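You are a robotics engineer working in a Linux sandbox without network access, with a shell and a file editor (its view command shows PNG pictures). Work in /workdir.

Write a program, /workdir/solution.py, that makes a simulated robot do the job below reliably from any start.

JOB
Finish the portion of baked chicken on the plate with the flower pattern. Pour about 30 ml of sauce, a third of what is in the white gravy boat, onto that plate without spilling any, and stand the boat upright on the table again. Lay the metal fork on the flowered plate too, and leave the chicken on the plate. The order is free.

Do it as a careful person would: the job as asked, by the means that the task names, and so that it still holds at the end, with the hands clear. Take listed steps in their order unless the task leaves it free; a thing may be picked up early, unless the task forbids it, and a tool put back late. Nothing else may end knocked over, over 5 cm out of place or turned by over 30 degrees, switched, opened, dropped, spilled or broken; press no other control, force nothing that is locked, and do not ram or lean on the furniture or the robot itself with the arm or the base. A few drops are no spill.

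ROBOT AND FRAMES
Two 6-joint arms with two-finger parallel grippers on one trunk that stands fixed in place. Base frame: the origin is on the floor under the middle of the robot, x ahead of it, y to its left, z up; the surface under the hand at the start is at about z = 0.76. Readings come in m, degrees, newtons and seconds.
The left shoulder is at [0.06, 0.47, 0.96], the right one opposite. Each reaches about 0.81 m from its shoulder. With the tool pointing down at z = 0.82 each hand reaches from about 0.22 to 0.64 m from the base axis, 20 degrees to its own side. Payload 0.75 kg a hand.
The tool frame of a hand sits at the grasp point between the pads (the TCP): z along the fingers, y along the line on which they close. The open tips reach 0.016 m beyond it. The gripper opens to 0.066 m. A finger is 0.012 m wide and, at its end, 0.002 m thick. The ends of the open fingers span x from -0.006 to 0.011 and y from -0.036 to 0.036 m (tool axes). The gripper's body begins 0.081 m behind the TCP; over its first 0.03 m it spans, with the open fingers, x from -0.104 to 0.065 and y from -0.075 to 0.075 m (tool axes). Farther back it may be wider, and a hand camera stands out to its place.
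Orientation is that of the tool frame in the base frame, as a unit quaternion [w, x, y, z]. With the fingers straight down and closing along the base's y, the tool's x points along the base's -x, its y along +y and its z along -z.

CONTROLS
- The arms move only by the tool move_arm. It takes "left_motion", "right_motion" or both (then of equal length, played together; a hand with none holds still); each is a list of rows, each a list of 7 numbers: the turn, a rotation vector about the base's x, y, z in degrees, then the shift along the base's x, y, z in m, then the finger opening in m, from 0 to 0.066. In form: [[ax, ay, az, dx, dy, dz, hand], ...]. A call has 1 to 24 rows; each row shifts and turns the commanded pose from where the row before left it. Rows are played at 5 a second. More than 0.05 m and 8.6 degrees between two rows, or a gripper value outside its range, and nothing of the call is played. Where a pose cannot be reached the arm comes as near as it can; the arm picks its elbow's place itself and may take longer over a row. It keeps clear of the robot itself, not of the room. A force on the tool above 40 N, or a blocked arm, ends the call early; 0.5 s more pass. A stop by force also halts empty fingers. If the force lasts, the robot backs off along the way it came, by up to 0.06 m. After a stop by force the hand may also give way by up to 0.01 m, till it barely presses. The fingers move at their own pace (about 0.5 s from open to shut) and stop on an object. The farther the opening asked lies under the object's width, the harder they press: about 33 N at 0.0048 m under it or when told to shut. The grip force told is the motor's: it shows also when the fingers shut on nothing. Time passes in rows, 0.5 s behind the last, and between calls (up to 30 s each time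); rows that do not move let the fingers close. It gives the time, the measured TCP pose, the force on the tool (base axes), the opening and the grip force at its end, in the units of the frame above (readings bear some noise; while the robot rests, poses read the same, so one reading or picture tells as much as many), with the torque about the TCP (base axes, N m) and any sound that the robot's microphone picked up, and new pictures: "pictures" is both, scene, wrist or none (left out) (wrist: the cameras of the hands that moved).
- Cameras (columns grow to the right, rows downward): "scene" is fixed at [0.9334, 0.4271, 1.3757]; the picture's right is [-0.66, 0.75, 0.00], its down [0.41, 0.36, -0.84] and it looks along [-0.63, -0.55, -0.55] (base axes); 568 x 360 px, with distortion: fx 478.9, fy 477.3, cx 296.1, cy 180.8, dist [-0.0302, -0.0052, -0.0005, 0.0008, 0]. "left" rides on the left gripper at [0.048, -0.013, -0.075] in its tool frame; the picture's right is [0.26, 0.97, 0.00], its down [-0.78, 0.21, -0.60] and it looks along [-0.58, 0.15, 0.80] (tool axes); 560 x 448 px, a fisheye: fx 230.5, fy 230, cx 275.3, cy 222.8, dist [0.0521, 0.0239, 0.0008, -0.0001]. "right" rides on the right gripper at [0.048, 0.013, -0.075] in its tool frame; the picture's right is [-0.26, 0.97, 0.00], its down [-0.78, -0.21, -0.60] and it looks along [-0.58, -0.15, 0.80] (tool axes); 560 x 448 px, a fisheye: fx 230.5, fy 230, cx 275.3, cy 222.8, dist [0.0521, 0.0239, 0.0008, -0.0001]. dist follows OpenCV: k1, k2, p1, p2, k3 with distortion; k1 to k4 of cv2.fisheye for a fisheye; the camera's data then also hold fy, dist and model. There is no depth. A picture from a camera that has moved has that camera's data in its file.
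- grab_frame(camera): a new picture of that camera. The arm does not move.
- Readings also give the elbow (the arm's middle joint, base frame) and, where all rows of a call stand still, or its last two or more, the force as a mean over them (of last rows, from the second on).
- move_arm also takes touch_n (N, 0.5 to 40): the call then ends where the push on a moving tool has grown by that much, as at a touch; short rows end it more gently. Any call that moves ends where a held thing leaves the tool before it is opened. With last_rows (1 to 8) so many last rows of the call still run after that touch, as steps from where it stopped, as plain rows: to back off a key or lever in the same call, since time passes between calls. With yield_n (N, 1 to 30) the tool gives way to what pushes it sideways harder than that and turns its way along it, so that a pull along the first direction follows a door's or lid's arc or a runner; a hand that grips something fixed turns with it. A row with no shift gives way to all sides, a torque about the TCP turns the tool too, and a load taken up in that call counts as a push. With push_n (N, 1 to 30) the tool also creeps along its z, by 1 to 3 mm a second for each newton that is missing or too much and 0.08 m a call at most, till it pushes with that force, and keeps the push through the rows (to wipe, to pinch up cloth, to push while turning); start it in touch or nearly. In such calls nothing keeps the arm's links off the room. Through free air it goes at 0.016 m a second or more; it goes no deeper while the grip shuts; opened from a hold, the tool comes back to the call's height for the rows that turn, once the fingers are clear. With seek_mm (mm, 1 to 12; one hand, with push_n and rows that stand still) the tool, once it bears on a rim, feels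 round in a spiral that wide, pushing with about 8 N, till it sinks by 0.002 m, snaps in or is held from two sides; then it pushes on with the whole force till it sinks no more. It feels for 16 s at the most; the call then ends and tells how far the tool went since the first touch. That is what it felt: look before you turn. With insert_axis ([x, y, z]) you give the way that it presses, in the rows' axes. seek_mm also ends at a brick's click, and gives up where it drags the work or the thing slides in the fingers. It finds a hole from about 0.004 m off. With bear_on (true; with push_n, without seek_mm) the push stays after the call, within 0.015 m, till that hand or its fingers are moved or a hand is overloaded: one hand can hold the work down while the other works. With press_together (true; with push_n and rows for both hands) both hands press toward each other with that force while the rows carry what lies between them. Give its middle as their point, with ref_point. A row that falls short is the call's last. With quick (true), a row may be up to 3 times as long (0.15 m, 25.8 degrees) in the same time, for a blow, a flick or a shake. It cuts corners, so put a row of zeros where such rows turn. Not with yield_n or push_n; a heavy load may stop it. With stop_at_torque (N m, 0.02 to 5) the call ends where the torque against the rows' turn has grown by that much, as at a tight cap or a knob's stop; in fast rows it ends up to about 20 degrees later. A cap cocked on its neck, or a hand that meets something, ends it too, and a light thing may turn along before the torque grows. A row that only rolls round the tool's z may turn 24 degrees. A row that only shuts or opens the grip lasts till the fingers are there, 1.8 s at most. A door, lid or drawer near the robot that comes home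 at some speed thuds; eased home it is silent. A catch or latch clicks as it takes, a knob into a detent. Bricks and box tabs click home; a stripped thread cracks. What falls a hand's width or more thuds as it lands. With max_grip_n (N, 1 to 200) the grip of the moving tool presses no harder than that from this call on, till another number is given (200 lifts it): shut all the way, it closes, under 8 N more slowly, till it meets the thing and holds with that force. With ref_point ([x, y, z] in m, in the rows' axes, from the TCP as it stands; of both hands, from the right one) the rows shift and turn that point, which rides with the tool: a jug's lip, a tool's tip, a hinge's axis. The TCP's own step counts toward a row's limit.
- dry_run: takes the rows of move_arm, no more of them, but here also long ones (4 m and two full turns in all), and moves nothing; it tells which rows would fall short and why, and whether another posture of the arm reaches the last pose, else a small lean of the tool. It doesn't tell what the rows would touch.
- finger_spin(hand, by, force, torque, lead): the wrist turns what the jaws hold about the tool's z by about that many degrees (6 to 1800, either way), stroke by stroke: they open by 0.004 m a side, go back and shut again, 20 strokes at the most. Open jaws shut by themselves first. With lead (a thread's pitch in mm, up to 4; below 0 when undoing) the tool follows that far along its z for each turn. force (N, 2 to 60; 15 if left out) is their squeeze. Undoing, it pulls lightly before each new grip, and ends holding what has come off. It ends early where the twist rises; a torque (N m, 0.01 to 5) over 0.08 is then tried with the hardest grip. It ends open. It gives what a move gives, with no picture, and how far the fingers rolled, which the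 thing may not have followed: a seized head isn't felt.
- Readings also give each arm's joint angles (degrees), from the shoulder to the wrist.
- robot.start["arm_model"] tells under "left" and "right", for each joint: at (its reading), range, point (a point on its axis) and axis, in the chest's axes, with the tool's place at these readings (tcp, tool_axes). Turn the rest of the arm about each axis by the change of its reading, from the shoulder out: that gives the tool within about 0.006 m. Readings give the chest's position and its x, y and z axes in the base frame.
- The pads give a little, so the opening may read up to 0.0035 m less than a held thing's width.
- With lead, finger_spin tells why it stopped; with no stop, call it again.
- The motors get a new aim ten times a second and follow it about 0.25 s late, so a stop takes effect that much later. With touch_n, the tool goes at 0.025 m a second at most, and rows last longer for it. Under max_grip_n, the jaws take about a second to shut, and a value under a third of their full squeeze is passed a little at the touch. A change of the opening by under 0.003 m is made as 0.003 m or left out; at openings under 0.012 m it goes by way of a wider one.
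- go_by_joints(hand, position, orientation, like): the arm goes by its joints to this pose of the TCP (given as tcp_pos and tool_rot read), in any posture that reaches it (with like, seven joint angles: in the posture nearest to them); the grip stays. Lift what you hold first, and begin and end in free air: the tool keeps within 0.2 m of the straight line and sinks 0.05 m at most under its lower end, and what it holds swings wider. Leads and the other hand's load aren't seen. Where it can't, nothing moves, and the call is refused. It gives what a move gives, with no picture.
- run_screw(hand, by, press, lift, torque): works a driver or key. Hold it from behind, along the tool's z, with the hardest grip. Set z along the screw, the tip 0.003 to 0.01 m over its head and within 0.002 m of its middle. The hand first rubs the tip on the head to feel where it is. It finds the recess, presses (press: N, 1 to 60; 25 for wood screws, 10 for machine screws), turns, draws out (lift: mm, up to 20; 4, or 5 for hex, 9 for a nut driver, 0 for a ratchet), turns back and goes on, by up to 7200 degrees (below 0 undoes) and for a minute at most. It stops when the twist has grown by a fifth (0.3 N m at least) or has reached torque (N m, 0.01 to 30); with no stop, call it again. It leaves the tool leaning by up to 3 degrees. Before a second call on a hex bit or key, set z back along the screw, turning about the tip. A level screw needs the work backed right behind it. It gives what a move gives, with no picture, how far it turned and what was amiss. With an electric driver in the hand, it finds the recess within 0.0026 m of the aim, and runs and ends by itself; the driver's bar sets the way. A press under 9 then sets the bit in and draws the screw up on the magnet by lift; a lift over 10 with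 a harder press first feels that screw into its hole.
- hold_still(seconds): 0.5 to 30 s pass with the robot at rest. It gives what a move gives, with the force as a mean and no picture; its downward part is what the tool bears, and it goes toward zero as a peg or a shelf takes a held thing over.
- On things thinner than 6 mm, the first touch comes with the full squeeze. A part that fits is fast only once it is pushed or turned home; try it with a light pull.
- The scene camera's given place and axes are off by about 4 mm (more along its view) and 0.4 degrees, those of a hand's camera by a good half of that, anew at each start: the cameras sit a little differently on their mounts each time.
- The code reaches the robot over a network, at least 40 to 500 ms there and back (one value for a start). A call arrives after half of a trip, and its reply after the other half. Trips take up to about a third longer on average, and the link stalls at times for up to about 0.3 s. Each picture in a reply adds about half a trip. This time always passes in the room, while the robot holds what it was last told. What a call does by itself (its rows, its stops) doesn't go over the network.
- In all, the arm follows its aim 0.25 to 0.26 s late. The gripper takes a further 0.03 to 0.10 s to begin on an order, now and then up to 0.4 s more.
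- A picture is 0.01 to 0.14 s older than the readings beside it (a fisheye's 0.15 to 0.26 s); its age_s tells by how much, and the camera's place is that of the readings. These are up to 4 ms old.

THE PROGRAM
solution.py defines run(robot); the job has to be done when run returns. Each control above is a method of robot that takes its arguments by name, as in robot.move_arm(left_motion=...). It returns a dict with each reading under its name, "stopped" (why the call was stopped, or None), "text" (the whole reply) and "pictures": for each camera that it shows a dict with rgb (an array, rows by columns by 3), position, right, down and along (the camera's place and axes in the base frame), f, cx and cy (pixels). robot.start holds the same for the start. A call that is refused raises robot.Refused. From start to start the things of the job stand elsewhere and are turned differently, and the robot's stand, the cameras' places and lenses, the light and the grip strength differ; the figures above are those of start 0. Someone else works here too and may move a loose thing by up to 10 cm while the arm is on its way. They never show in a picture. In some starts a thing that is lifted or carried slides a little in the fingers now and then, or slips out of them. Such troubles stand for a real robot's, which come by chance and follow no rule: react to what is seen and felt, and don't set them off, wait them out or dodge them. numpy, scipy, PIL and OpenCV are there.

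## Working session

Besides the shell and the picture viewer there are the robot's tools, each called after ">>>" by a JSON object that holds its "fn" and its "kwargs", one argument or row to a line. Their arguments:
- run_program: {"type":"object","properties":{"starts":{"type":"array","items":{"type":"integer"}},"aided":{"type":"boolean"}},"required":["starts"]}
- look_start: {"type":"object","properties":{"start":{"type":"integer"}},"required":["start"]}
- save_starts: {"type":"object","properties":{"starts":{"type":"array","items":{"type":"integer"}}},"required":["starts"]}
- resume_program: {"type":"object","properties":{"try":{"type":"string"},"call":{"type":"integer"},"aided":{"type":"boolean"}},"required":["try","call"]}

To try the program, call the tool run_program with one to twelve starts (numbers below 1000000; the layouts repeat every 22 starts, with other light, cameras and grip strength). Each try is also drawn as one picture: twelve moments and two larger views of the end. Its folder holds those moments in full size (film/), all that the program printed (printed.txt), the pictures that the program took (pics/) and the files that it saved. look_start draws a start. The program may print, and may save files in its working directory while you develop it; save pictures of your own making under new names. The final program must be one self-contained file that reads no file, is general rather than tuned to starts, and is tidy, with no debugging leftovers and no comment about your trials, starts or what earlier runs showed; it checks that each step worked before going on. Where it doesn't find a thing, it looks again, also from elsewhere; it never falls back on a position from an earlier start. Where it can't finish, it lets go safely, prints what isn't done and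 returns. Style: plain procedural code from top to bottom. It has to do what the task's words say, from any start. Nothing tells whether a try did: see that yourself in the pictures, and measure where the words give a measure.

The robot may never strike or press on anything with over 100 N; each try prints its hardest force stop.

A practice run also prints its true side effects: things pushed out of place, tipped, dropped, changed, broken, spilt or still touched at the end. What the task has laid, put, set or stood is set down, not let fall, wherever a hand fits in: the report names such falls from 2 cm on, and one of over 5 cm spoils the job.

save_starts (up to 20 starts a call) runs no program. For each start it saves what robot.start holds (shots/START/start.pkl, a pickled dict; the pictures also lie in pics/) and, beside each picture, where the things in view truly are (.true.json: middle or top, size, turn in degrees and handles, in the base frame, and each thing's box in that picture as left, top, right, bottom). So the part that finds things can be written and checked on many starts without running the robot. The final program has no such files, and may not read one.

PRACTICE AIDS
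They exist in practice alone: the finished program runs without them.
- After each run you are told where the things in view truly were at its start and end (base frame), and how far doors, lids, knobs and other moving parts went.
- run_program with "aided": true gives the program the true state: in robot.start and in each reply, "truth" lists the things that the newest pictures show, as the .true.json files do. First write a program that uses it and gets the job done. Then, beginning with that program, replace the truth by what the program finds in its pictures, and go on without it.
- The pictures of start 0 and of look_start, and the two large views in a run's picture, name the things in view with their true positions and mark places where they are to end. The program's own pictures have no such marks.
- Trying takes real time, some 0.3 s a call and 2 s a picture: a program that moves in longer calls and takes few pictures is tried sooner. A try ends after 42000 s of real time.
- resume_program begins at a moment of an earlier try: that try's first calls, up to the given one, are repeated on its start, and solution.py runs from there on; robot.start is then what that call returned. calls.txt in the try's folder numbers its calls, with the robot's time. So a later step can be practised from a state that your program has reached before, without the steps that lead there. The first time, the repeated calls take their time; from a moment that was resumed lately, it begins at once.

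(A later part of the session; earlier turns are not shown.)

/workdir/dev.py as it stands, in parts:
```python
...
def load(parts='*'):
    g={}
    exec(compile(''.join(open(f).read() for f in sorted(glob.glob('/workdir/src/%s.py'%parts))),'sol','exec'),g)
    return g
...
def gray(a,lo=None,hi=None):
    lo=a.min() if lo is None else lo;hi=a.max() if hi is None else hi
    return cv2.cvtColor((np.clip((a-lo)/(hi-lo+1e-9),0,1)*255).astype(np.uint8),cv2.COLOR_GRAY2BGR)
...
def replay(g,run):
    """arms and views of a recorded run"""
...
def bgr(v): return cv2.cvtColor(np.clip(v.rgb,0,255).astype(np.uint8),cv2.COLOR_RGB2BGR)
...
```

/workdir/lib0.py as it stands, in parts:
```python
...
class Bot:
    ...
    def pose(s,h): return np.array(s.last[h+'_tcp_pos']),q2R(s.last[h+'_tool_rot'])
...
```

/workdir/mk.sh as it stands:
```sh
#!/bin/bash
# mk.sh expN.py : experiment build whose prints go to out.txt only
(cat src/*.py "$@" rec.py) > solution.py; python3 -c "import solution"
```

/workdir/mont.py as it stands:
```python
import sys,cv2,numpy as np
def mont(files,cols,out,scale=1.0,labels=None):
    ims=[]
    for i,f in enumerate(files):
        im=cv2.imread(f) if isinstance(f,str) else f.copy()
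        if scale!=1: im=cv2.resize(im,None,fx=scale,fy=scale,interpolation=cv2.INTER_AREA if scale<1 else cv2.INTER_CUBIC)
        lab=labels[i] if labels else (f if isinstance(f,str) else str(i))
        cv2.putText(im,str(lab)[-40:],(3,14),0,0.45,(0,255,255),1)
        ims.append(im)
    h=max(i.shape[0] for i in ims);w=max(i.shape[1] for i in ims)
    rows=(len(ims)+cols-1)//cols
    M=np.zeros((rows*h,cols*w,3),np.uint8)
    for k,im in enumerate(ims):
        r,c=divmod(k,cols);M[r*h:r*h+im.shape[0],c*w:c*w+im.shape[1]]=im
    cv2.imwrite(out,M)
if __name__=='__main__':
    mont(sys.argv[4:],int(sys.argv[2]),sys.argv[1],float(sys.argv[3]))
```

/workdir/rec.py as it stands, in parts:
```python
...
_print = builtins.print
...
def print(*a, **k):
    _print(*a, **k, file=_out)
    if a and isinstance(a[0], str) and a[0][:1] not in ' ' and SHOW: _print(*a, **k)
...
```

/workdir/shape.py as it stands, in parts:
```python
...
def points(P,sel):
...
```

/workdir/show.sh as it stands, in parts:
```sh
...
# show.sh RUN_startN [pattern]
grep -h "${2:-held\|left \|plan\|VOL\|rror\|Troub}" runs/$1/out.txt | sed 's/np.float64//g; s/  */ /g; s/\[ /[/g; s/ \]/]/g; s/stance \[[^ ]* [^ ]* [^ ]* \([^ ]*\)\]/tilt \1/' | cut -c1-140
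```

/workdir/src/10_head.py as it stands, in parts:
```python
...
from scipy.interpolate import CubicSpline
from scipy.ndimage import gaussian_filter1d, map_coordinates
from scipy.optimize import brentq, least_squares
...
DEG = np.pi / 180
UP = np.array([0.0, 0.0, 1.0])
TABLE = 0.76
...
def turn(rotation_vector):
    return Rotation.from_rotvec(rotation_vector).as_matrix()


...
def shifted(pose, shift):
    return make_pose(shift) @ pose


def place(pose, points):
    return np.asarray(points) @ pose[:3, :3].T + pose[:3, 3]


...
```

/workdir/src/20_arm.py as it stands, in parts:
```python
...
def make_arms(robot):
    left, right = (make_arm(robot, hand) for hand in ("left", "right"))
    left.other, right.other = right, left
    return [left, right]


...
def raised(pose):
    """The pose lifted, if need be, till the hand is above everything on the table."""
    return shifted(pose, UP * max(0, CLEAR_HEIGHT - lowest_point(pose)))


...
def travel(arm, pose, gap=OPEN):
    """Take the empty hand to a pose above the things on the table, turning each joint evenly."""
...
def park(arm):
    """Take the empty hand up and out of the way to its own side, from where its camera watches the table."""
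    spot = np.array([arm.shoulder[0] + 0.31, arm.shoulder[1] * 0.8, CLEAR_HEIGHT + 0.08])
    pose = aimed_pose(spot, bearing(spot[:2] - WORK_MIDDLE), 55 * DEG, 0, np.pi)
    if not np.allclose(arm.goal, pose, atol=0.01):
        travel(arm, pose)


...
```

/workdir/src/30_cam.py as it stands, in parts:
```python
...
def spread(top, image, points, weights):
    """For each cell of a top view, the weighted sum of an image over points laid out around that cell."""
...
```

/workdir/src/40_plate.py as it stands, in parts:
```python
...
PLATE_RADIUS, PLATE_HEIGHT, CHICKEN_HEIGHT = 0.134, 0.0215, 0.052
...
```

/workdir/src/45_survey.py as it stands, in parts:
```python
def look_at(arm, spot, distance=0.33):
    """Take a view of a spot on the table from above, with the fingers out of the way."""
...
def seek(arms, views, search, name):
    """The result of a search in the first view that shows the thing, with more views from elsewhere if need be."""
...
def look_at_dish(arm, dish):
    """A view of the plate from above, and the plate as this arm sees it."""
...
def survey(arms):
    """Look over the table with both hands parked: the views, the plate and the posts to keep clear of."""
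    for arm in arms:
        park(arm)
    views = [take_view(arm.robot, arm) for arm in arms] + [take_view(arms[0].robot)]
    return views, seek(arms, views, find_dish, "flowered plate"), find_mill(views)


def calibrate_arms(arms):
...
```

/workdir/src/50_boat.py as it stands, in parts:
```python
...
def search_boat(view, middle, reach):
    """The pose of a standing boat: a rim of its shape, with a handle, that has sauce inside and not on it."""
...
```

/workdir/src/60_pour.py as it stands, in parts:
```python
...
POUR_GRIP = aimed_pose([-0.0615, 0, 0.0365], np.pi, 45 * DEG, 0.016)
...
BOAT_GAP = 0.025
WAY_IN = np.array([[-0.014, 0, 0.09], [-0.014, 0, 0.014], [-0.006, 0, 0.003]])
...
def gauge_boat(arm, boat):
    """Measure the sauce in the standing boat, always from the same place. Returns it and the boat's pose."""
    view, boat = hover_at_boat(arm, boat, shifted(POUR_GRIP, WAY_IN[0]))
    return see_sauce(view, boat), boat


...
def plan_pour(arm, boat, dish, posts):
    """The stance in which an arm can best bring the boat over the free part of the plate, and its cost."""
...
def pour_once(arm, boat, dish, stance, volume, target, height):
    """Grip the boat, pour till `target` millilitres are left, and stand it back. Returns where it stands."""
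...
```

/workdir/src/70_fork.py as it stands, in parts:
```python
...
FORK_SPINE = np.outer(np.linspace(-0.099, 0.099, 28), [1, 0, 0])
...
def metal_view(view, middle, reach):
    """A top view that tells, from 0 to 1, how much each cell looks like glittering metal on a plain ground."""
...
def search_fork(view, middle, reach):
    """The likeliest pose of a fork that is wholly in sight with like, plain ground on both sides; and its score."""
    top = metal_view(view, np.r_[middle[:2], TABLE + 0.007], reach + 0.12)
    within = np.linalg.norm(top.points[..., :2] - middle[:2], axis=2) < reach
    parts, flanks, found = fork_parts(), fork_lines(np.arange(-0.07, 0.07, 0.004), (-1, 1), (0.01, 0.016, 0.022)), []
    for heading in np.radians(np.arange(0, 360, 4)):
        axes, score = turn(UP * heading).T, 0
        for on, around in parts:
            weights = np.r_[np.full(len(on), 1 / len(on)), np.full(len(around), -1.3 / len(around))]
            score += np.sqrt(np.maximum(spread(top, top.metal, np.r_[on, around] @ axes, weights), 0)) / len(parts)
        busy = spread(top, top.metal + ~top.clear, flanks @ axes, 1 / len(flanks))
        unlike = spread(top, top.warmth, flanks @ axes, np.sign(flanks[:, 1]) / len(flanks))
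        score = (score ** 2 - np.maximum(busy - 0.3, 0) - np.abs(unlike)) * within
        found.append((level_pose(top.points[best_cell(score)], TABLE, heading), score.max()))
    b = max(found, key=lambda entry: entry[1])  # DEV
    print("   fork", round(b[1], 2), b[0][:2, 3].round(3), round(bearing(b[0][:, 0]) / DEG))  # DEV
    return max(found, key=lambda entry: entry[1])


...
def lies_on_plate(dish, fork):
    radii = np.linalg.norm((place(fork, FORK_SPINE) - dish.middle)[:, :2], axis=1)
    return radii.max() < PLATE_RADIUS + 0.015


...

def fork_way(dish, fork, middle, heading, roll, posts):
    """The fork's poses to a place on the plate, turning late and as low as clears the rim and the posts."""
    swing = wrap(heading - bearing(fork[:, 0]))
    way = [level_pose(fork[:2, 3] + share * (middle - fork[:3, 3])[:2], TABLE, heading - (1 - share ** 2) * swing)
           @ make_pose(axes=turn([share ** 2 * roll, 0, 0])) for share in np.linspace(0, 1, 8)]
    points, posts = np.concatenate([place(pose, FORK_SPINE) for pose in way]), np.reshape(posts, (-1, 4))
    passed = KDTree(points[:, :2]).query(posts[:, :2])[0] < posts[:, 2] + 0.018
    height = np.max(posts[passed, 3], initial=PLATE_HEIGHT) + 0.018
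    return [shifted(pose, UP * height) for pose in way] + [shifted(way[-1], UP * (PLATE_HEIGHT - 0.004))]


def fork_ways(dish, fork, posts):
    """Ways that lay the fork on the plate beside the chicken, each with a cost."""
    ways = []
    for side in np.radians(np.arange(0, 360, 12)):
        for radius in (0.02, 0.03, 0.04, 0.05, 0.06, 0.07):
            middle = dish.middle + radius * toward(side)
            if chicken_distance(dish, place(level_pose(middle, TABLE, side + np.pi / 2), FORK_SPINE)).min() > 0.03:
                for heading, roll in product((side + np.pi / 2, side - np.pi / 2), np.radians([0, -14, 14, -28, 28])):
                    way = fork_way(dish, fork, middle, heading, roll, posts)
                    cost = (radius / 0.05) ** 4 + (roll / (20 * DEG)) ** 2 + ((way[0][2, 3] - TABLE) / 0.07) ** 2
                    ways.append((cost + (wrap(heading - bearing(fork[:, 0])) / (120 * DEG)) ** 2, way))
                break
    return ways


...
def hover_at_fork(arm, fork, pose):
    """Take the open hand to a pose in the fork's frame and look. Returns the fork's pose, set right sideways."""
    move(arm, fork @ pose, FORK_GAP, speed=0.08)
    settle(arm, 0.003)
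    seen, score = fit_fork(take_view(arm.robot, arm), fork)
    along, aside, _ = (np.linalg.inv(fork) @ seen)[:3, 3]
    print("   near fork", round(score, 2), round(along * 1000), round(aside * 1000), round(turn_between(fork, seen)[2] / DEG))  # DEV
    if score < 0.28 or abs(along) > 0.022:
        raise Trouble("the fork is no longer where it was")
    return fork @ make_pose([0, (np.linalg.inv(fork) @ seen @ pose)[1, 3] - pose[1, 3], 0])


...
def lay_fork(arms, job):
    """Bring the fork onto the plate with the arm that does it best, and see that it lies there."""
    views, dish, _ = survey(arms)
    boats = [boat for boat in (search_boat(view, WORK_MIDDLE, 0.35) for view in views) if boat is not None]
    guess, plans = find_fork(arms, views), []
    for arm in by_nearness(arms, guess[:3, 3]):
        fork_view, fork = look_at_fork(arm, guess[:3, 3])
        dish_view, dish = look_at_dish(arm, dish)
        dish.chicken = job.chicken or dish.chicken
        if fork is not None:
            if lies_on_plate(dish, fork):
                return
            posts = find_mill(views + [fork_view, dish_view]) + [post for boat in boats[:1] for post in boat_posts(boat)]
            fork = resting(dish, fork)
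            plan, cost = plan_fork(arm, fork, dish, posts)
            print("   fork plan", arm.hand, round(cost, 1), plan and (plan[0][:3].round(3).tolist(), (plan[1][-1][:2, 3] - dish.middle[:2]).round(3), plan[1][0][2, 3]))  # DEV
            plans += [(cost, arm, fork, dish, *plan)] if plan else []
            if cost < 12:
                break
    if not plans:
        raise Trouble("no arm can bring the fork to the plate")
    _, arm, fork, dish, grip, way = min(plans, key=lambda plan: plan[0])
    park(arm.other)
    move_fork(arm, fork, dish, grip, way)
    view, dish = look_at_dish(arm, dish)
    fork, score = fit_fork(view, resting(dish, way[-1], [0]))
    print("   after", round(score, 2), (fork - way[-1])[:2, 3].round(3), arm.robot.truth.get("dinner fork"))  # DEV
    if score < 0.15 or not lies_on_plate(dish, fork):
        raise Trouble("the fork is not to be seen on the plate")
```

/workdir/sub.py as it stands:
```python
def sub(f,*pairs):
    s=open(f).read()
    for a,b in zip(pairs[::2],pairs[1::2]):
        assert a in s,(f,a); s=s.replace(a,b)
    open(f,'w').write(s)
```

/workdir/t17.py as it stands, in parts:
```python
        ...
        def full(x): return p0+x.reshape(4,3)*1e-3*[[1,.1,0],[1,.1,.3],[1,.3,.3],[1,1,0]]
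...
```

>>> {"fn": "run_program", "kwargs": {
  "starts": [0,5,15,8,1,2],
  "aided": true
}}

```text
start 0: the program ran to its end; ended at 317 s after 113 calls; force stops 0; side effects: dinner fork was let fall 4 cm into its place; picture: runs/018_start0/film.png
truly, at the start (base frame, m): gravy boat middle [0.34, 0.115, 0.797], turned 90.0 degrees; flowered plate middle [0.54, 0.0, 0.771], turned 90.0 degrees; table top [0.58, 0.15, 0.76], turned 90.0 degrees; dinner fork middle [0.328, -0.112, 0.768], turned -123.0 degrees; pepper mill middle [0.41, -0.245, 0.85], turned 90.0 degrees; salt shaker middle [0.32, -0.25, 0.804], turned 90.0 degrees; tumbler middle [0.54, -0.27, 0.806], turned 90.0 degrees; lump of baked cheese with spinach middle [0.431, 0.276, 0.769]; baked cheese curd middle [0.46, 0.292, 0.768]; spinach clump middle [0.438, 0.327, 0.768]; baked chicken thigh middle [0.589, -0.027, 0.789]; dinner plate middle [0.43, -0.45, 0.779], turned 90.0 degrees; dinner plate middle [0.43, -0.45, 0.772], turned 90.0 degrees; tumbler middle [0.655, -0.26, 0.806], turned 90.0 degrees; baked cheese curd middle [0.508, 0.298, 0.767]; spinach clump middle [0.526, 0.334, 0.769]
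truly, at the end (base frame, m): gravy boat middle [0.34, 0.115, 0.797], turned 90.0 degrees; flowered plate middle [0.54, 0.0, 0.771], turned 90.0 degrees; table top [0.58, 0.15, 0.76], turned 90.0 degrees; dinner fork middle [0.412, -0.046, 0.779], turned -124.0 degrees; pepper mill middle [0.41, -0.245, 0.85], turned 90.0 degrees; salt shaker middle [0.32, -0.25, 0.804], turned 90.0 degrees; lump of baked cheese with spinach middle [0.441, 0.397, 0.767]; spinach clump middle [0.438, 0.327, 0.768]; dinner plate middle [0.43, -0.45, 0.779], turned 90.0 degrees; lump of baked cheese with spinach middle [0.431, 0.276, 0.769]; dinner plate middle [0.43, -0.45, 0.772], turned 90.0 degrees; baked chicken thigh middle [0.5, 0.395, 0.776]; baked cheese curd middle [0.46, 0.292, 0.768]; baked cheese curd middle [0.508, 0.298, 0.767]; spinach clump middle [0.526, 0.334, 0.769]; tumbler middle [0.54, -0.27, 0.806], turned 90.0 degrees
T the right arm was stopped: stopped in row 11 (right hand): the held thing left the tool; the commanded pose is now the measured one
T the fork is no longer where it was
T the fork is no longer where it was
T the fork is no longer where it was

start 5: the program ran to its end; ended at 67 s after 27 calls; force stops 0; side effects: none; picture: runs/018_start5/film.png
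truly, at the start (base frame, m): gravy boat middle [0.39, 0.165, 0.797], turned 90.0 degrees; flowered plate middle [0.59, 0.05, 0.771], turned 90.0 degrees; table top [0.63, 0.2, 0.76], turned 90.0 degrees; dinner fork middle [0.408, -0.121, 0.767], turned -2.0 degrees; salt shaker middle [0.37, -0.2, 0.804], turned 90.0 degrees; pepper mill middle [0.46, -0.195, 0.85], turned 90.0 degrees; lump of baked cheese with spinach middle [0.481, 0.326, 0.769]; baked cheese curd middle [0.51, 0.343, 0.768]; spinach clump middle [0.488, 0.378, 0.768]; baked cheese curd middle [0.558, 0.348, 0.767]; tumbler middle [0.59, -0.22, 0.806], turned 90.0 degrees; baked chicken thigh middle [0.639, 0.024, 0.789]; lump of baked cheese with spinach middle [0.491, 0.447, 0.767]
truly, at the end (base frame, m): gravy boat middle [0.39, 0.165, 0.797], turned 90.0 degrees; flowered plate middle [0.59, 0.05, 0.771], turned 90.0 degrees; table top [0.63, 0.2, 0.76], turned 90.0 degrees; dinner fork middle [0.408, -0.121, 0.767], turned -2.0 degrees; pepper mill middle [0.46, -0.195, 0.85], turned 90.0 degrees; dinner plate middle [0.48, -0.4, 0.779], turned 90.0 degrees; dinner plate middle [0.48, -0.4, 0.772], turned 90.0 degrees; salt shaker middle [0.37, -0.2, 0.804], turned 90.0 degrees; spinach clump middle [0.488, 0.378, 0.768]; lump of baked cheese with spinach middle [0.481, 0.326, 0.769]; lump of baked cheese with spinach middle [0.491, 0.447, 0.767]; baked cheese curd middle [0.51, 0.343, 0.768]; baked chicken thigh middle [0.55, 0.445, 0.776]; baked cheese curd middle [0.558, 0.348, 0.767]; spinach clump middle [0.576, 0.384, 0.769]; lid middle [0.41, 0.66, 0.821], turned 94.0 degrees
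CRASH  run
    try: _run(robot)
         ~~~~^^^^^^^
  File "solution.py", line 1376, in run
    calibrate_arms(arms)
    ~~~~~~~~~~~~~~^^^^^^
  File "solution.py", line 714, in calibrate_arms
    raise Trouble("the views of the plate do not agree")
<run_path>.Trouble: the views of the plate do not agree

start 15: the program ran to its end; ended at 163 s after 72 calls; force stops 0; side effects: none; picture: runs/018_start15/film.png
truly, at the start (base frame, m): gravy boat middle [0.34, 0.265, 0.797], turned 90.0 degrees; flowered plate middle [0.54, 0.15, 0.771], turned 90.0 degrees; table top [0.58, 0.3, 0.76], turned 90.0 degrees; dinner fork middle [0.37, -0.026, 0.768], turned -176.0 degrees; pepper mill middle [0.41, -0.095, 0.85], turned 90.0 degrees; salt shaker middle [0.32, -0.1, 0.804], turned 90.0 degrees; tumbler middle [0.54, -0.12, 0.806], turned 90.0 degrees; baked chicken thigh middle [0.589, 0.124, 0.789]; dinner plate middle [0.43, -0.3, 0.779], turned 90.0 degrees; dinner plate middle [0.43, -0.3, 0.772], turned 90.0 degrees; lump of baked cheese with spinach middle [0.431, 0.426, 0.769]; tumbler middle [0.655, -0.11, 0.806], turned 90.0 degrees; baked cheese curd middle [0.46, 0.443, 0.768]; spinach clump middle [0.438, 0.478, 0.768]; baked chicken thigh middle [0.582, 0.421, 0.776]; lump of baked cheese with spinach middle [0.441, 0.547, 0.767]
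truly, at the end (base frame, m): gravy boat middle [0.34, 0.265, 0.797], turned 90.0 degrees; flowered plate middle [0.54, 0.15, 0.771], turned 90.0 degrees; table top [0.58, 0.3, 0.76], turned 90.0 degrees; dinner fork middle [0.526, 0.198, 0.785], turned -161.0 degrees; lump of baked cheese with spinach middle [0.431, 0.426, 0.769]; dinner plate middle [0.43, -0.3, 0.779], turned 90.0 degrees; baked cheese curd middle [0.46, 0.443, 0.768]; dinner plate middle [0.43, -0.3, 0.772], turned 90.0 degrees; spinach clump middle [0.438, 0.478, 0.768]; baked cheese curd middle [0.508, 0.448, 0.767]; spinach clump middle [0.526, 0.484, 0.769]; lump of baked cheese with spinach middle [0.441, 0.547, 0.767]; baked chicken thigh middle [0.582, 0.421, 0.776]; baked chicken thigh middle [0.5, 0.545, 0.776]; spinach clump middle [0.555, 0.509, 0.772]; foil-lined baking pan middle [0.598, 0.452, 0.788], turned -10.0 degrees

start 8: the program ran to its end; ended at 160 s after 67 calls; force stops 0; side effects: none; picture: runs/018_start8/film.png
truly, at the start (base frame, m): gravy boat middle [0.34, 0.065, 0.797], turned 90.0 degrees; flowered plate middle [0.54, -0.05, 0.771], turned 90.0 degrees; table top [0.58, 0.1, 0.76], turned 90.0 degrees; dinner fork middle [0.487, -0.221, 0.768], turned 179.0 degrees; lump of baked cheese with spinach middle [0.431, 0.226, 0.769]; pepper mill middle [0.41, -0.295, 0.85], turned 90.0 degrees; baked cheese curd middle [0.46, 0.242, 0.768]; salt shaker middle [0.32, -0.3, 0.804], turned 90.0 degrees; spinach clump middle [0.438, 0.277, 0.768]; baked cheese curd middle [0.508, 0.248, 0.767]; spinach clump middle [0.526, 0.284, 0.769]; baked chicken thigh middle [0.582, 0.221, 0.776]; lump of baked cheese with spinach middle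 [0.441, 0.347, 0.767]; baked chicken thigh middle [0.5, 0.345, 0.776]; foil-lined baking pan middle [0.598, 0.251, 0.788], turned -10.0 degrees; baked chicken thigh middle [0.589, -0.077, 0.789]
truly, at the end (base frame, m): gravy boat middle [0.34, 0.065, 0.797], turned 90.0 degrees; flowered plate middle [0.54, -0.05, 0.771], turned 90.0 degrees; table top [0.58, 0.1, 0.76], turned 90.0 degrees; dinner fork middle [0.482, -0.032, 0.785], turned -104.0 degrees; pepper mill middle [0.41, -0.295, 0.85], turned 90.0 degrees; salt shaker middle [0.32, -0.3, 0.804], turned 90.0 degrees; lid middle [0.36, 0.56, 0.821], turned 94.0 degrees; lump of baked cheese with spinach middle [0.441, 0.347, 0.767]; dinner plate middle [0.43, -0.5, 0.779], turned 90.0 degrees; dinner plate middle [0.43, -0.5, 0.772], turned 90.0 degrees; baked chicken thigh middle [0.5, 0.345, 0.776]; spinach clump middle [0.438, 0.277, 0.768]; tumbler middle [0.54, -0.32, 0.806], turned 90.0 degrees; food box middle [0.36, 0.56, 0.791], turned 94.0 degrees; lump of baked cheese with spinach middle [0.431, 0.226, 0.769]; baked cheese curd middle [0.46, 0.242, 0.768]

start 1: the program ran to its end; ended at 219 s after 85 calls; force stops 0; side effects: none; picture: runs/018_start1/film.png
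truly, at the start (base frame, m): gravy boat middle [0.34, 0.165, 0.797], turned 90.0 degrees; flowered plate middle [0.54, 0.05, 0.771], turned 90.0 degrees; table top [0.58, 0.2, 0.76], turned 90.0 degrees; dinner fork middle [0.346, -0.065, 0.768], turned -89.0 degrees; pepper mill middle [0.41, -0.195, 0.85], turned 90.0 degrees; salt shaker middle [0.32, -0.2, 0.804], turned 90.0 degrees; tumbler middle [0.54, -0.22, 0.806], turned 90.0 degrees; baked chicken thigh middle [0.589, 0.023, 0.789]; lump of baked cheese with spinach middle [0.431, 0.326, 0.769]; baked cheese curd middle [0.46, 0.342, 0.768]; spinach clump middle [0.438, 0.377, 0.768]; dinner plate middle [0.43, -0.4, 0.779], turned 90.0 degrees; tumbler middle [0.655, -0.21, 0.806], turned 90.0 degrees; dinner plate middle [0.43, -0.4, 0.772], turned 90.0 degrees; baked cheese curd middle [0.508, 0.348, 0.767]; baked chicken thigh middle [0.582, 0.321, 0.776]
truly, at the end (base frame, m): gravy boat middle [0.34, 0.165, 0.797], turned 90.0 degrees; flowered plate middle [0.539, 0.05, 0.771], turned 91.0 degrees; table top [0.58, 0.2, 0.76], turned 90.0 degrees; dinner fork middle [0.469, 0.042, 0.786], turned -78.0 degrees; pepper mill middle [0.41, -0.195, 0.85], turned 90.0 degrees; dinner plate middle [0.43, -0.4, 0.779], turned 90.0 degrees; dinner plate middle [0.43, -0.4, 0.772], turned 90.0 degrees; spinach clump middle [0.438, 0.377, 0.768]; lump of baked cheese with spinach middle [0.431, 0.326, 0.769]; baked cheese curd middle [0.46, 0.342, 0.768]; lump of baked cheese with spinach middle [0.441, 0.447, 0.767]; baked chicken thigh middle [0.5, 0.445, 0.776]; salt shaker middle [0.32, -0.2, 0.804], turned 90.0 degrees; baked cheese curd middle [0.508, 0.348, 0.767]; spinach clump middle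 [0.526, 0.384, 0.769]; spinach clump middle [0.556, 0.409, 0.772]
T the fork is no longer where it was

start 2: the program ran to its end; ended at 195 s after 79 calls; force stops 0; side effects: none; picture: runs/018_start2/film.png
truly, at the start (base frame, m): gravy boat middle [0.34, 0.165, 0.797], turned 90.0 degrees; flowered plate middle [0.54, 0.05, 0.771], turned 90.0 degrees; table top [0.58, 0.2, 0.76], turned 90.0 degrees; dinner fork middle [0.355, -0.054, 0.768], turned 92.0 degrees; pepper mill middle [0.41, -0.195, 0.85], turned 90.0 degrees; salt shaker middle [0.32, -0.2, 0.804], turned 90.0 degrees; tumbler middle [0.54, -0.22, 0.806], turned 90.0 degrees; lump of baked cheese with spinach middle [0.431, 0.326, 0.769]; baked chicken thigh middle [0.589, 0.023, 0.789]; baked cheese curd middle [0.46, 0.342, 0.768]; spinach clump middle [0.438, 0.377, 0.768]; baked cheese curd middle [0.508, 0.348, 0.767]; dinner plate middle [0.43, -0.4, 0.779], turned 90.0 degrees; dinner plate middle [0.43, -0.4, 0.772], turned 90.0 degrees; tumbler middle [0.655, -0.21, 0.806], turned 90.0 degrees; spinach clump middle [0.526, 0.384, 0.769]
truly, at the end (base frame, m): gravy boat middle [0.34, 0.165, 0.797], turned 90.0 degrees; flowered plate middle [0.539, 0.05, 0.771], turned 91.0 degrees; table top [0.58, 0.2, 0.76], turned 90.0 degrees; dinner fork middle [0.467, 0.051, 0.787], turned 90.0 degrees; pepper mill middle [0.41, -0.195, 0.85], turned 90.0 degrees; dinner plate middle [0.43, -0.4, 0.779], turned 90.0 degrees; dinner plate middle [0.43, -0.4, 0.772], turned 90.0 degrees; spinach clump middle [0.438, 0.377, 0.768]; lump of baked cheese with spinach middle [0.431, 0.326, 0.769]; lump of baked cheese with spinach middle [0.441, 0.447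, 0.767]; baked cheese curd middle [0.46, 0.342, 0.768]; salt shaker middle [0.32, -0.2, 0.804], turned 90.0 degrees; baked chicken thigh middle [0.5, 0.445, 0.776]; baked cheese curd middle [0.508, 0.348, 0.767]; spinach clump middle [0.526, 0.384, 0.769]; spinach clump middle [0.556, 0.409, 0.772]
T the fork is no longer where it was
```

```bash
cd /workdir; for s in 0 15 8 1 2; do echo == $s; grep -v "plate 0\|^  File\|^    [a-z~^]\|  boat\|mill\| cal " runs/018_start$s/out.txt | sed 's/np.float64//g; s/  */ /g; s/.name.: .dinner fork., //; s/.size.: [^]]*], //' | cut -c1-200; done; cat runs/018_start5/out.txt | head -24
```

```text
== 0
 fork 0.35 [ 0.34 -0.108] -124
 fork 0.61 [ 0.33 -0.11] -124
 fork 0.56 [ 0.33 -0.11] -124
 fork plan right 6.2 ([[0.978, -0.0, -0.208, 0.005], [-0.0, -1.0, 0.0, 0.0], [-0.208, 0.0, -0.978, 0.021]], array([-0.059, 0.012]), (0.7995))
 near fork 0.48 -5 -1 2
 near fork 0.53 -2 -2 1
 at [ 0.9 -0.6 -0.4] [ 0. -0. -0.2]
 gap 0.006
 laid [0. 0. 0.] 0.0 [ 0.4398 -0.0127 0.8113]
TROUBLE the right arm was stopped: stopped in row 11 (right hand): the held thing left the tool; the commanded pose is now the measured one
 fork 0.16 [ 0.318 -0.056] 128
 fork 0.34 [ 0.69 -0.188] -140
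 fork 0.16 [ 0.588 -0.234] 4
 fork 0.37 [ 0.278 -0.12 ] -92
 fork 0.35 [ 0.272 -0.152] -88
 fork 0.29 [ 0.274 -0.192] 96
 fork plan right 8.0 ([[-0.978, 0.0, 0.208, 0.005], [0.0, 1.0, 0.0, 0.0], [-0.208, 0.0, -0.978, 0.021]], array([-0.07, -0. ]), (0.853))
 near fork 0.48 25 2 0
TROUBLE the fork is no longer where it was
 fork 0.16 [ 0.334 -0.076] -52
 fork 0.32 [ 0.69 -0.188] -140
 fork 0.16 [ 0.602 -0.266] -24
 fork 0.38 [ 0.282 -0.138] -88
 fork 0.33 [ 0.272 -0.17 ] -88
 fork 0.28 [ 0.274 -0.192] 92
 fork 0.45 [ 0.278 -0.162] 92
 fork plan left 22.3 ([[0.809, -0.0, -0.588, 0.011], [-0.0, -1.0, 0.0, 0.0], [-0.588, 0.0, -0.809, 0.02]], array([-0.06, 0. ]), (0.853))
 near fork 0.41 -25 0 1
TROUBLE the fork is no longer where it was
 fork 0.15 [ 0.456 -0.014] -116
 fork 0.31 [ 0.694 -0.186] -140
 fork 0.17 [ 0.602 -0.232] 4
 fork 0.37 [ 0.28 -0.12] -92
 fork 0.34 [ 0.272 -0.158] 92
 fork 0.32 [ 0.274 -0.198] 96
 fork plan right 6.6 ([[-0.978, 0.0, 0.208, 0.005], [0.0, 1.0, 0.0, 0.0], [-0.208, 0.0, -0.978, 0.021]], array([-0.07, 0. ]), (0.7995))
 near fork 0.46 25 2 -1
TROUBLE the fork is no longer where it was
== 15
 fork 0.24 [ 0.382 -0.004] -172
 fork 0.66 [ 0.37 -0.028] -176
 fork 0.64 [ 0.368 -0.029] -176
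 fork plan right 16.8 ([[0.809, -0.0, -0.588, 0.011], [0.162, -0.961, 0.223, -0.003], [-0.565, -0.276, -0.778, 0.023]], array([-0.07, -0. ]), (0.83))
 fork 0.51 [ 0.376 -0.021] -176
 fork plan left 5.0 ([[0.978, -0.0, -0.208, 0.005], [0.057, -0.961, 0.27, -0.002], [-0.2, -0.276, -0.94, 0.022]], array([-0.015, 0.048]), (0.83))
 near fork 0.6 -3 -1 0
 near fork 0.44 -5 -1 0
 at [ 0.4 -0.2 -0.3] [ 0.2 0.2 -0. ]
 gap 0.0058
 laid [-0.9 0.4 -1.2] 0.0056 [0.5271 0.2085 0.781 ]
 after 0.49 [ 0.001 -0.003] {'centre': [0.526, 0.198, 0.785], 'yaw': -161.0, 'tilt': 5, 'foot_top_z': [0.772, 0.797]}
== 8
 fork 0.15 [ 0.604 -0.236] -64
 fork 0.16 [ 0.578 -0.216] 180
 fork 0.55 [ 0.484 -0.23 ] 180
 fork 0.52 [ 0.482 -0.216] 180
 fork 0.45 [ 0.485 -0.215] 180
 fork plan right 4.7 ([[0.978, -0.0, -0.208, -0.015], [0.029, -0.99, 0.136, -0.001], [-0.206, -0.139, -0.969, 0.02]], array([-0.059, 0.012]), (0.83))
 near fork 0.54 -5 2 -1
 near fork 0.4 -10 -3 3
 at [ 0.5 0.9 -0.9] [-0.1 -0.1 -0. ]
 gap 0.0071
 laid [-0.5 0.9 -0.7] 0.0071 [ 0.4768 -0.0293 0.7817]
 after 0.41 [-0.006 -0.024] {'centre': [0.482, -0.032, 0.785], 'yaw': -104.0, 'tilt': 6, 'foot_top_z': [0.773, 0.798]}
== 1
 fork 0.22 [ 0.348 -0.066] -92
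 fork 0.65 [ 0.342 -0.068] -88
 fork 0.67 [ 0.341 -0.068] -88
 fork plan right 10.8 ([[0.978, -0.0, -0.208, 0.005], [-0.029, -0.99, -0.136, 0.001], [-0.206, 0.139, -0.969, 0.021]], array([-0.07, 0. ]), (0.853))
 near fork 0.58 -8 -2 0
 near fork 0.26 -24 -15 6
TROUBLE the fork is no longer where it was
 fork 0.33 [ 0.394 -0.016] -96
 fork 0.58 [ 0.386 -0.038] -92
 fork 0.56 [ 0.387 -0.038] -92
 fork plan right 7.8 ([[0.978, -0.0, -0.208, 0.005], [-0.0, -1.0, 0.0, 0.0], [-0.208, 0.0, -0.978, 0.021]], array([-0.068, -0.015]), (0.7995))
 near fork 0.45 -8 -1 -1
 near fork 0.3 2 0 2
 at [ 0.5 -0.1 -2.8] [-0.2 0.1 0.1]
 gap 0.0042
 laid [ 1.1 -0.2 -4.2] 0.004 [0.4624 0.0392 0.7825]
 after 0.36 [-0. 0.005] {'centre': [0.469, 0.042, 0.786], 'yaw': -78.0, 'tilt': 11, 'foot_top_z': [0.773, 0.8]}
== 2
 fork 0.24 [ 0.35 -0.11] 92
 fork 0.7 [ 0.346 -0.058] 92
 fork 0.61 [ 0.346 -0.06 ] 92
 fork plan right 10.1 ([[-0.978, 0.0, 0.208, -0.015], [0.029, 0.99, 0.136, -0.001], [-0.206, 0.139, -0.969, 0.02]], array([-0.07, 0. ]), (0.853))
 near fork 0.49 2 0 -1
 near fork 0.17 -6 11 6
TROUBLE the fork is no longer where it was
 fork 0.25 [ 0.302 -0.106] -84
 fork 0.43 [ 0.296 -0.022] 88
 fork 0.41 [ 0.295 -0.021] 92
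 fork plan right 10.0 ([[-0.978, 0.0, 0.208, -0.015], [0.029, 0.99, 0.136, -0.001], [-0.206, 0.139, -0.969, 0.02]], array([-0.07, 0. ]), (0.853))
 near fork 0.49 0 1 -1
 near fork 0.3 -3 1 3
 at [-0.9 -0.4 -0.1] [ 0.3 0.2 -0.1]
 gap 0.0069
 laid [-0.7 -0.7 -1.8] 0.0066 [0.4624 0.0497 0.7825]
 after 0.43 [-0.005 -0.025] {'centre': [0.467, 0.051, 0.787], 'yaw': 90.0, 'tilt': 6, 'foot_top_z': [0.776, 0.798]}
   plate 0.45 0.62 74 [0.567  0.0551 0.771 ]
   mill 0.59 [ 0.45 -0.2   0.76]
   plate 0.66 0.86 103 [0.5879 0.0602 0.7758]
   plate 0.6 0.82 99 [0.5925 0.0634 0.7795]
   plate 0.55 0.92 110 [0.5795 0.059  0.773 ]
   plate 0.64 0.91 106 [0.586  0.0621 0.769 ]
   cal left 4 cost 21.8 [ 0.7 -0.2 -0.2  1.1 -1.7  0.7] [-0.2  1.8  2.6] [0.5889 0.04   0.7812]
   plate 0.63 0.88 92 [0.5868 0.0498 0.774 ]
   plate 0.49 0.58 70 [0.582  0.0686 0.7639]
   plate 0.61 0.88 106 [0.5907 0.0374 0.7705]
   plate 0.67 0.83 100 [0.5882 0.0461 0.7715]
   cal right 4 cost 474.5 [ 0.9  1.8 -3.4  0.2 -0.  -4.2] [ 0.2  0.3 -2. ] [0.5877 0.0729 0.7818]
Traceback (most recent call last):
  File "solution.py", line 1419, in run
    try: _run(robot)
         ~~~~^^^^^^^
  File "solution.py", line 1376, in run
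    calibrate_arms(arms)
    ~~~~~~~~~~~~~~^^^^^^
  File "solution.py", line 714, in calibrate_arms
    raise Trouble("the views of the plate do not agree")
<run_path>.Trouble: the views of the plate do not agree
```

```bash
cd /workdir && cat > t45.py <<'EOF'
from dev import *
g=load();globals().update(g);ims=[];L=[]
log,arms,V=replay(g,'018_start0')
W=[v for v in V if v.truth['dinner fork']['centre'][0]>.4]
for v in W[1:9]:
    if v.hand=='scene':continue
    top=metal_view(v,np.array([.38,-.08,TABLE+.007]),.24)
    ims+=[cv2.remap(bgr(v),top.pixels,None,1),gray(top.metal,0,1)];L+=[v.hand+str(v.n),'']
print(W[-1].truth['dinner fork'])
log,arms,V=replay(g,'018_start5');v=[v for v in V if v.hand=='right'][2];ims.append(cv2.resize(bgr(v)[:,56:504],(241,241)));L.append('cal')
mont(ims,4,'v/a.png',1.4,L)
EOF
python3 t45.py
```

```text
{'name': 'dinner fork', 'centre': [0.412, -0.046, 0.779], 'size': [0.198, 0.028, 0.015], 'yaw': -124.0, 'tilt': 4, 'foot_top_z': [0.764, 0.793]}
```

View /workdir/v/a.png

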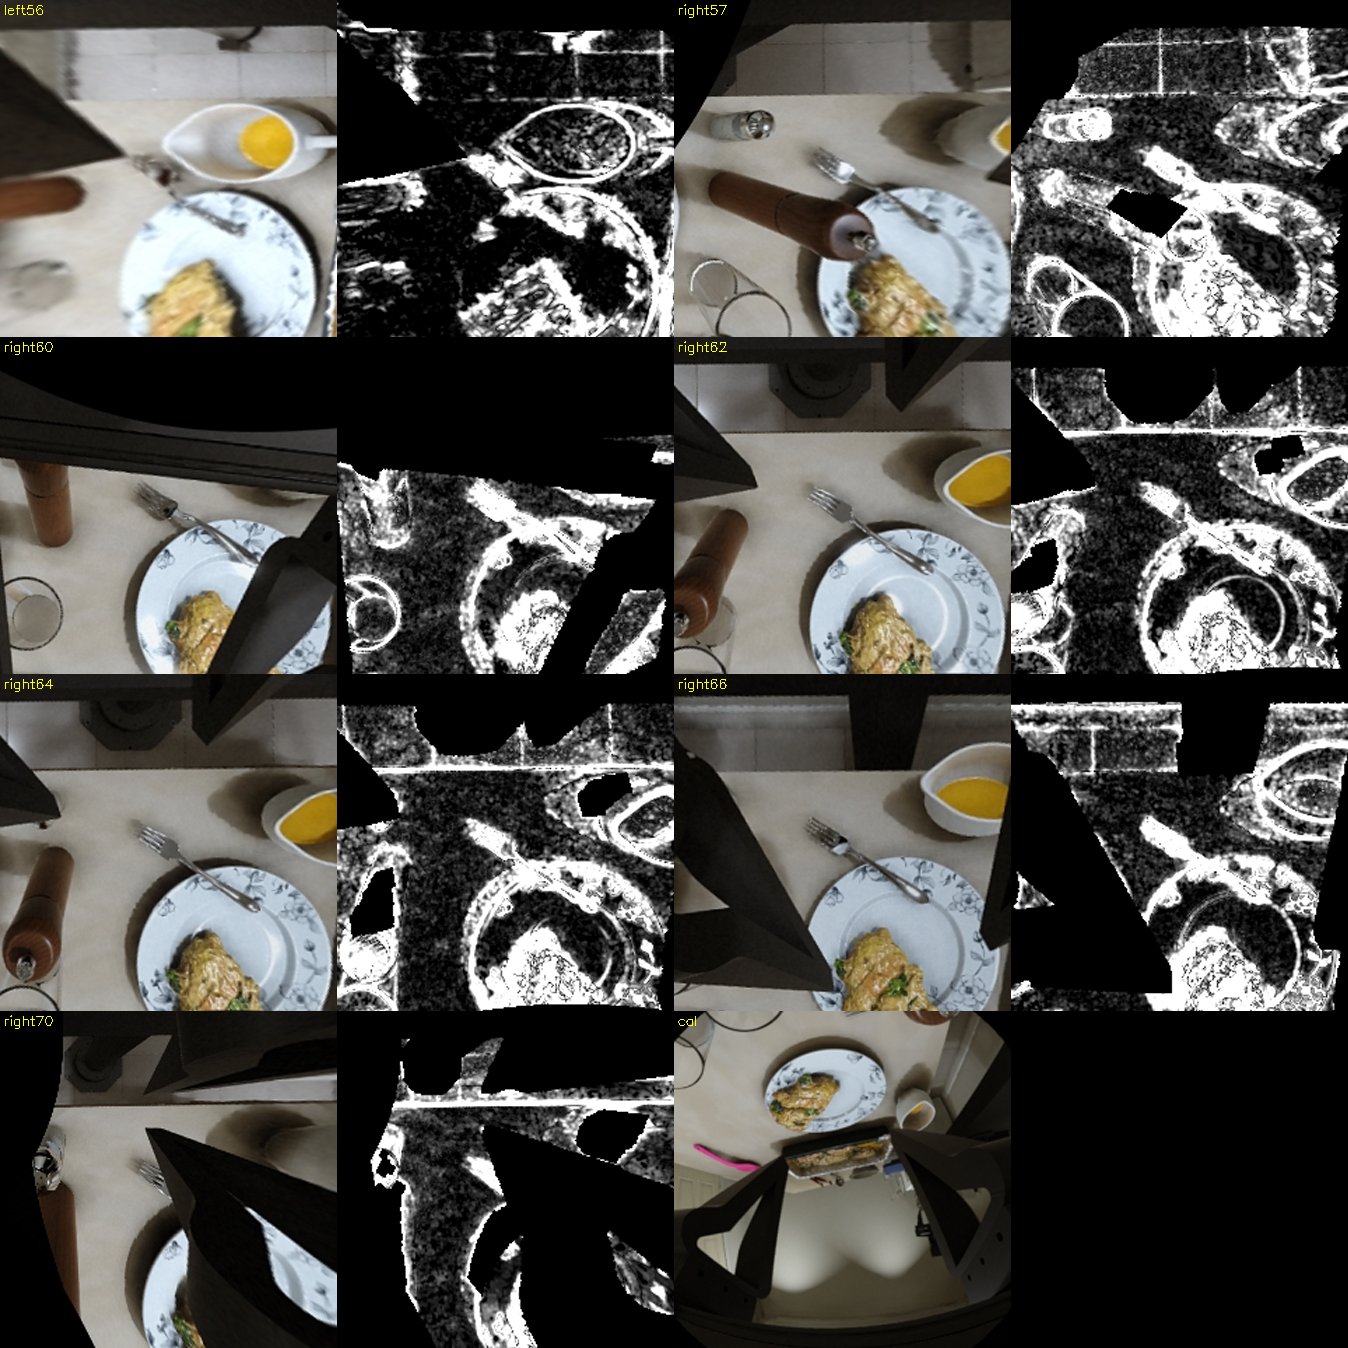

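```bash
cd /workdir
python3 - <<'EOF'
from sub import sub
sub('src/70_fork.py','''        axes, score = turn(UP * heading).T, 0
        for on, around in parts:
            weights = np.r_[np.full(len(on), 1 / len(on)), np.full(len(around), -1.3 / len(around))]
            score += np.sqrt(np.maximum(spread(top, top.metal, np.r_[on, around] @ axes, weights), 0)) / len(parts)
''','''        axes, each = turn(UP * heading).T, []
        for on, around in parts:
            weights = np.r_[np.full(len(on), 1 / len(on)), np.full(len(around), -1.3 / len(around))]
            each.append(np.maximum(spread(top, top.metal, np.r_[on, around] @ axes, weights), 0))
        score = np.minimum(np.mean(np.sqrt(each), axis=0), 1.1 * np.mean(np.sqrt(each[3:]), axis=0))
''','''    if score < 0.28 or abs(along) > 0.022:''','''    if score < 0.22 or abs(along) > 0.022 or abs(aside) > 0.008:''',
'''    radii = np.linalg.norm((place(fork, FORK_SPINE) - dish.middle)[:, :2], axis=1)
    return radii.max() < PLATE_RADIUS + 0.015''','''    radii = np.linalg.norm((place(fork, FORK_SPINE) - dish.middle)[:, :2], axis=1)
    return radii.max() < PLATE_RADIUS + 0.025 and radii.mean() < 0.11''',
'''    points, posts = np.concatenate([place(pose, FORK_SPINE) for pose in way]), np.reshape(posts, (-1, 4))
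    passed = KDTree(points[:, :2]).query(posts[:, :2])[0] < posts[:, 2] + 0.018
    height = np.max(posts[passed, 3], initial=PLATE_HEIGHT) + 0.018
    return [shifted(pose, UP * height) for pose in way] + [shifted(way[-1], UP * (PLATE_HEIGHT - 0.004))]
''','''    posts = np.reshape(posts, (-1, 4))
    gaps = np.array([KDTree(place(pose, FORK_SPINE)[:, :2]).query(posts[:, :2])[0] for pose in way]) - posts[:, 2]
    heights = np.max((gaps < np.minimum(gaps[0] - 0.002, 0.022)) * posts[:, 3], axis=1, initial=PLATE_HEIGHT)
    heights = maximum_filter1d(heights, 3) + 0.017
    return [shifted(pose, UP * height) for pose, height in zip(way, heights)] + [shifted(way[-1], UP * PLATE_HEIGHT)]
''','''def fork_way(dish, fork, middle, heading, roll, posts):
    """The fork's poses to a place on the plate, turning late and as low as clears the rim and the posts."""''','''def fork_way(fork, middle, heading, roll, lateness, posts):
    """The fork's poses to a place on the plate, as low as clears the rim and the posts."""''',
'heading - (1 - share ** 2) * swing)','heading - (1 - share ** lateness) * swing)',
'''                    way = fork_way(dish, fork, middle, heading, roll, posts)
                    cost = (radius / 0.05) ** 4 + (roll / (20 * DEG)) ** 2 + ((way[0][2, 3] - TABLE) / 0.07) ** 2
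''','''                    way = min((fork_way(fork, middle, heading, roll, lateness, posts) for lateness in (2, 1)), key=summit)
                    cost = (radius / 0.05) ** 4 + (roll / (20 * DEG)) ** 2 + (summit(way) / 0.045) ** 2
''','''def fork_ways(''','''def summit(way):
    return max(pose[2, 3] for pose in way) - TABLE


def fork_ways(''','plan[1][0][2, 3]))  # DEV','summit(plan[1])))  # DEV')
sub('src/10_head.py','gaussian_filter1d, map_coordinates','gaussian_filter1d, map_coordinates, maximum_filter1d')
EOF
cat > exp12.py <<'EOF'


def run(robot):
    arms = make_arms(robot)
    job = SimpleNamespace(chicken=None)
    robot.tag = 'cal'
    calibrate_arms(arms)
    robot.tag = 'survey'
    views, dish, posts = survey(arms)
    boat = seek(arms, views, search_boat, 'boat')
    robot.tag = 'boat'
    arm = arms[0]
    dish = look_at_dish(arm, dish)[1]
    job.chicken = dish.chicken
    boat = search_boat(look_at(arm, boat[:3, 3]), boat[:3, 3], 0.15)
    stance, cost = plan_pour(arm, boat, dish, posts)
    print('plan', np.r_[(stance[:2] - dish.middle[:2]) * 1000, stance[2:] / DEG].round(), round(cost, 1))
    travel(arm, raised(boat @ shifted(POUR_GRIP, WAY_IN[0])), BOAT_GAP)
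    volume, boat = gauge_boat(arm, boat)
    robot.tag = 'held'
    boat = pour_once(arm, boat, dish, stance, volume, volume - 30, 0)
    robot.tag = 'after'
    after, boat = gauge_boat(arm, boat)
    print('VOL', volume, after, volume - after); _print('VOL', round(volume, 1), round(volume - after, 1))
    robot.tag = 'fork'
    for attempt in range(3):
        try:
            lay_fork(arms, job)
            break
        except Trouble as e:
            print('TROUBLE', e); _print('T', e)
    for arm in arms: look_at(arm, dish.middle, 0.3)
    for arm in arms: park(arm)
EOF
./mk.sh exp12.py
```

```text
(no output)
```

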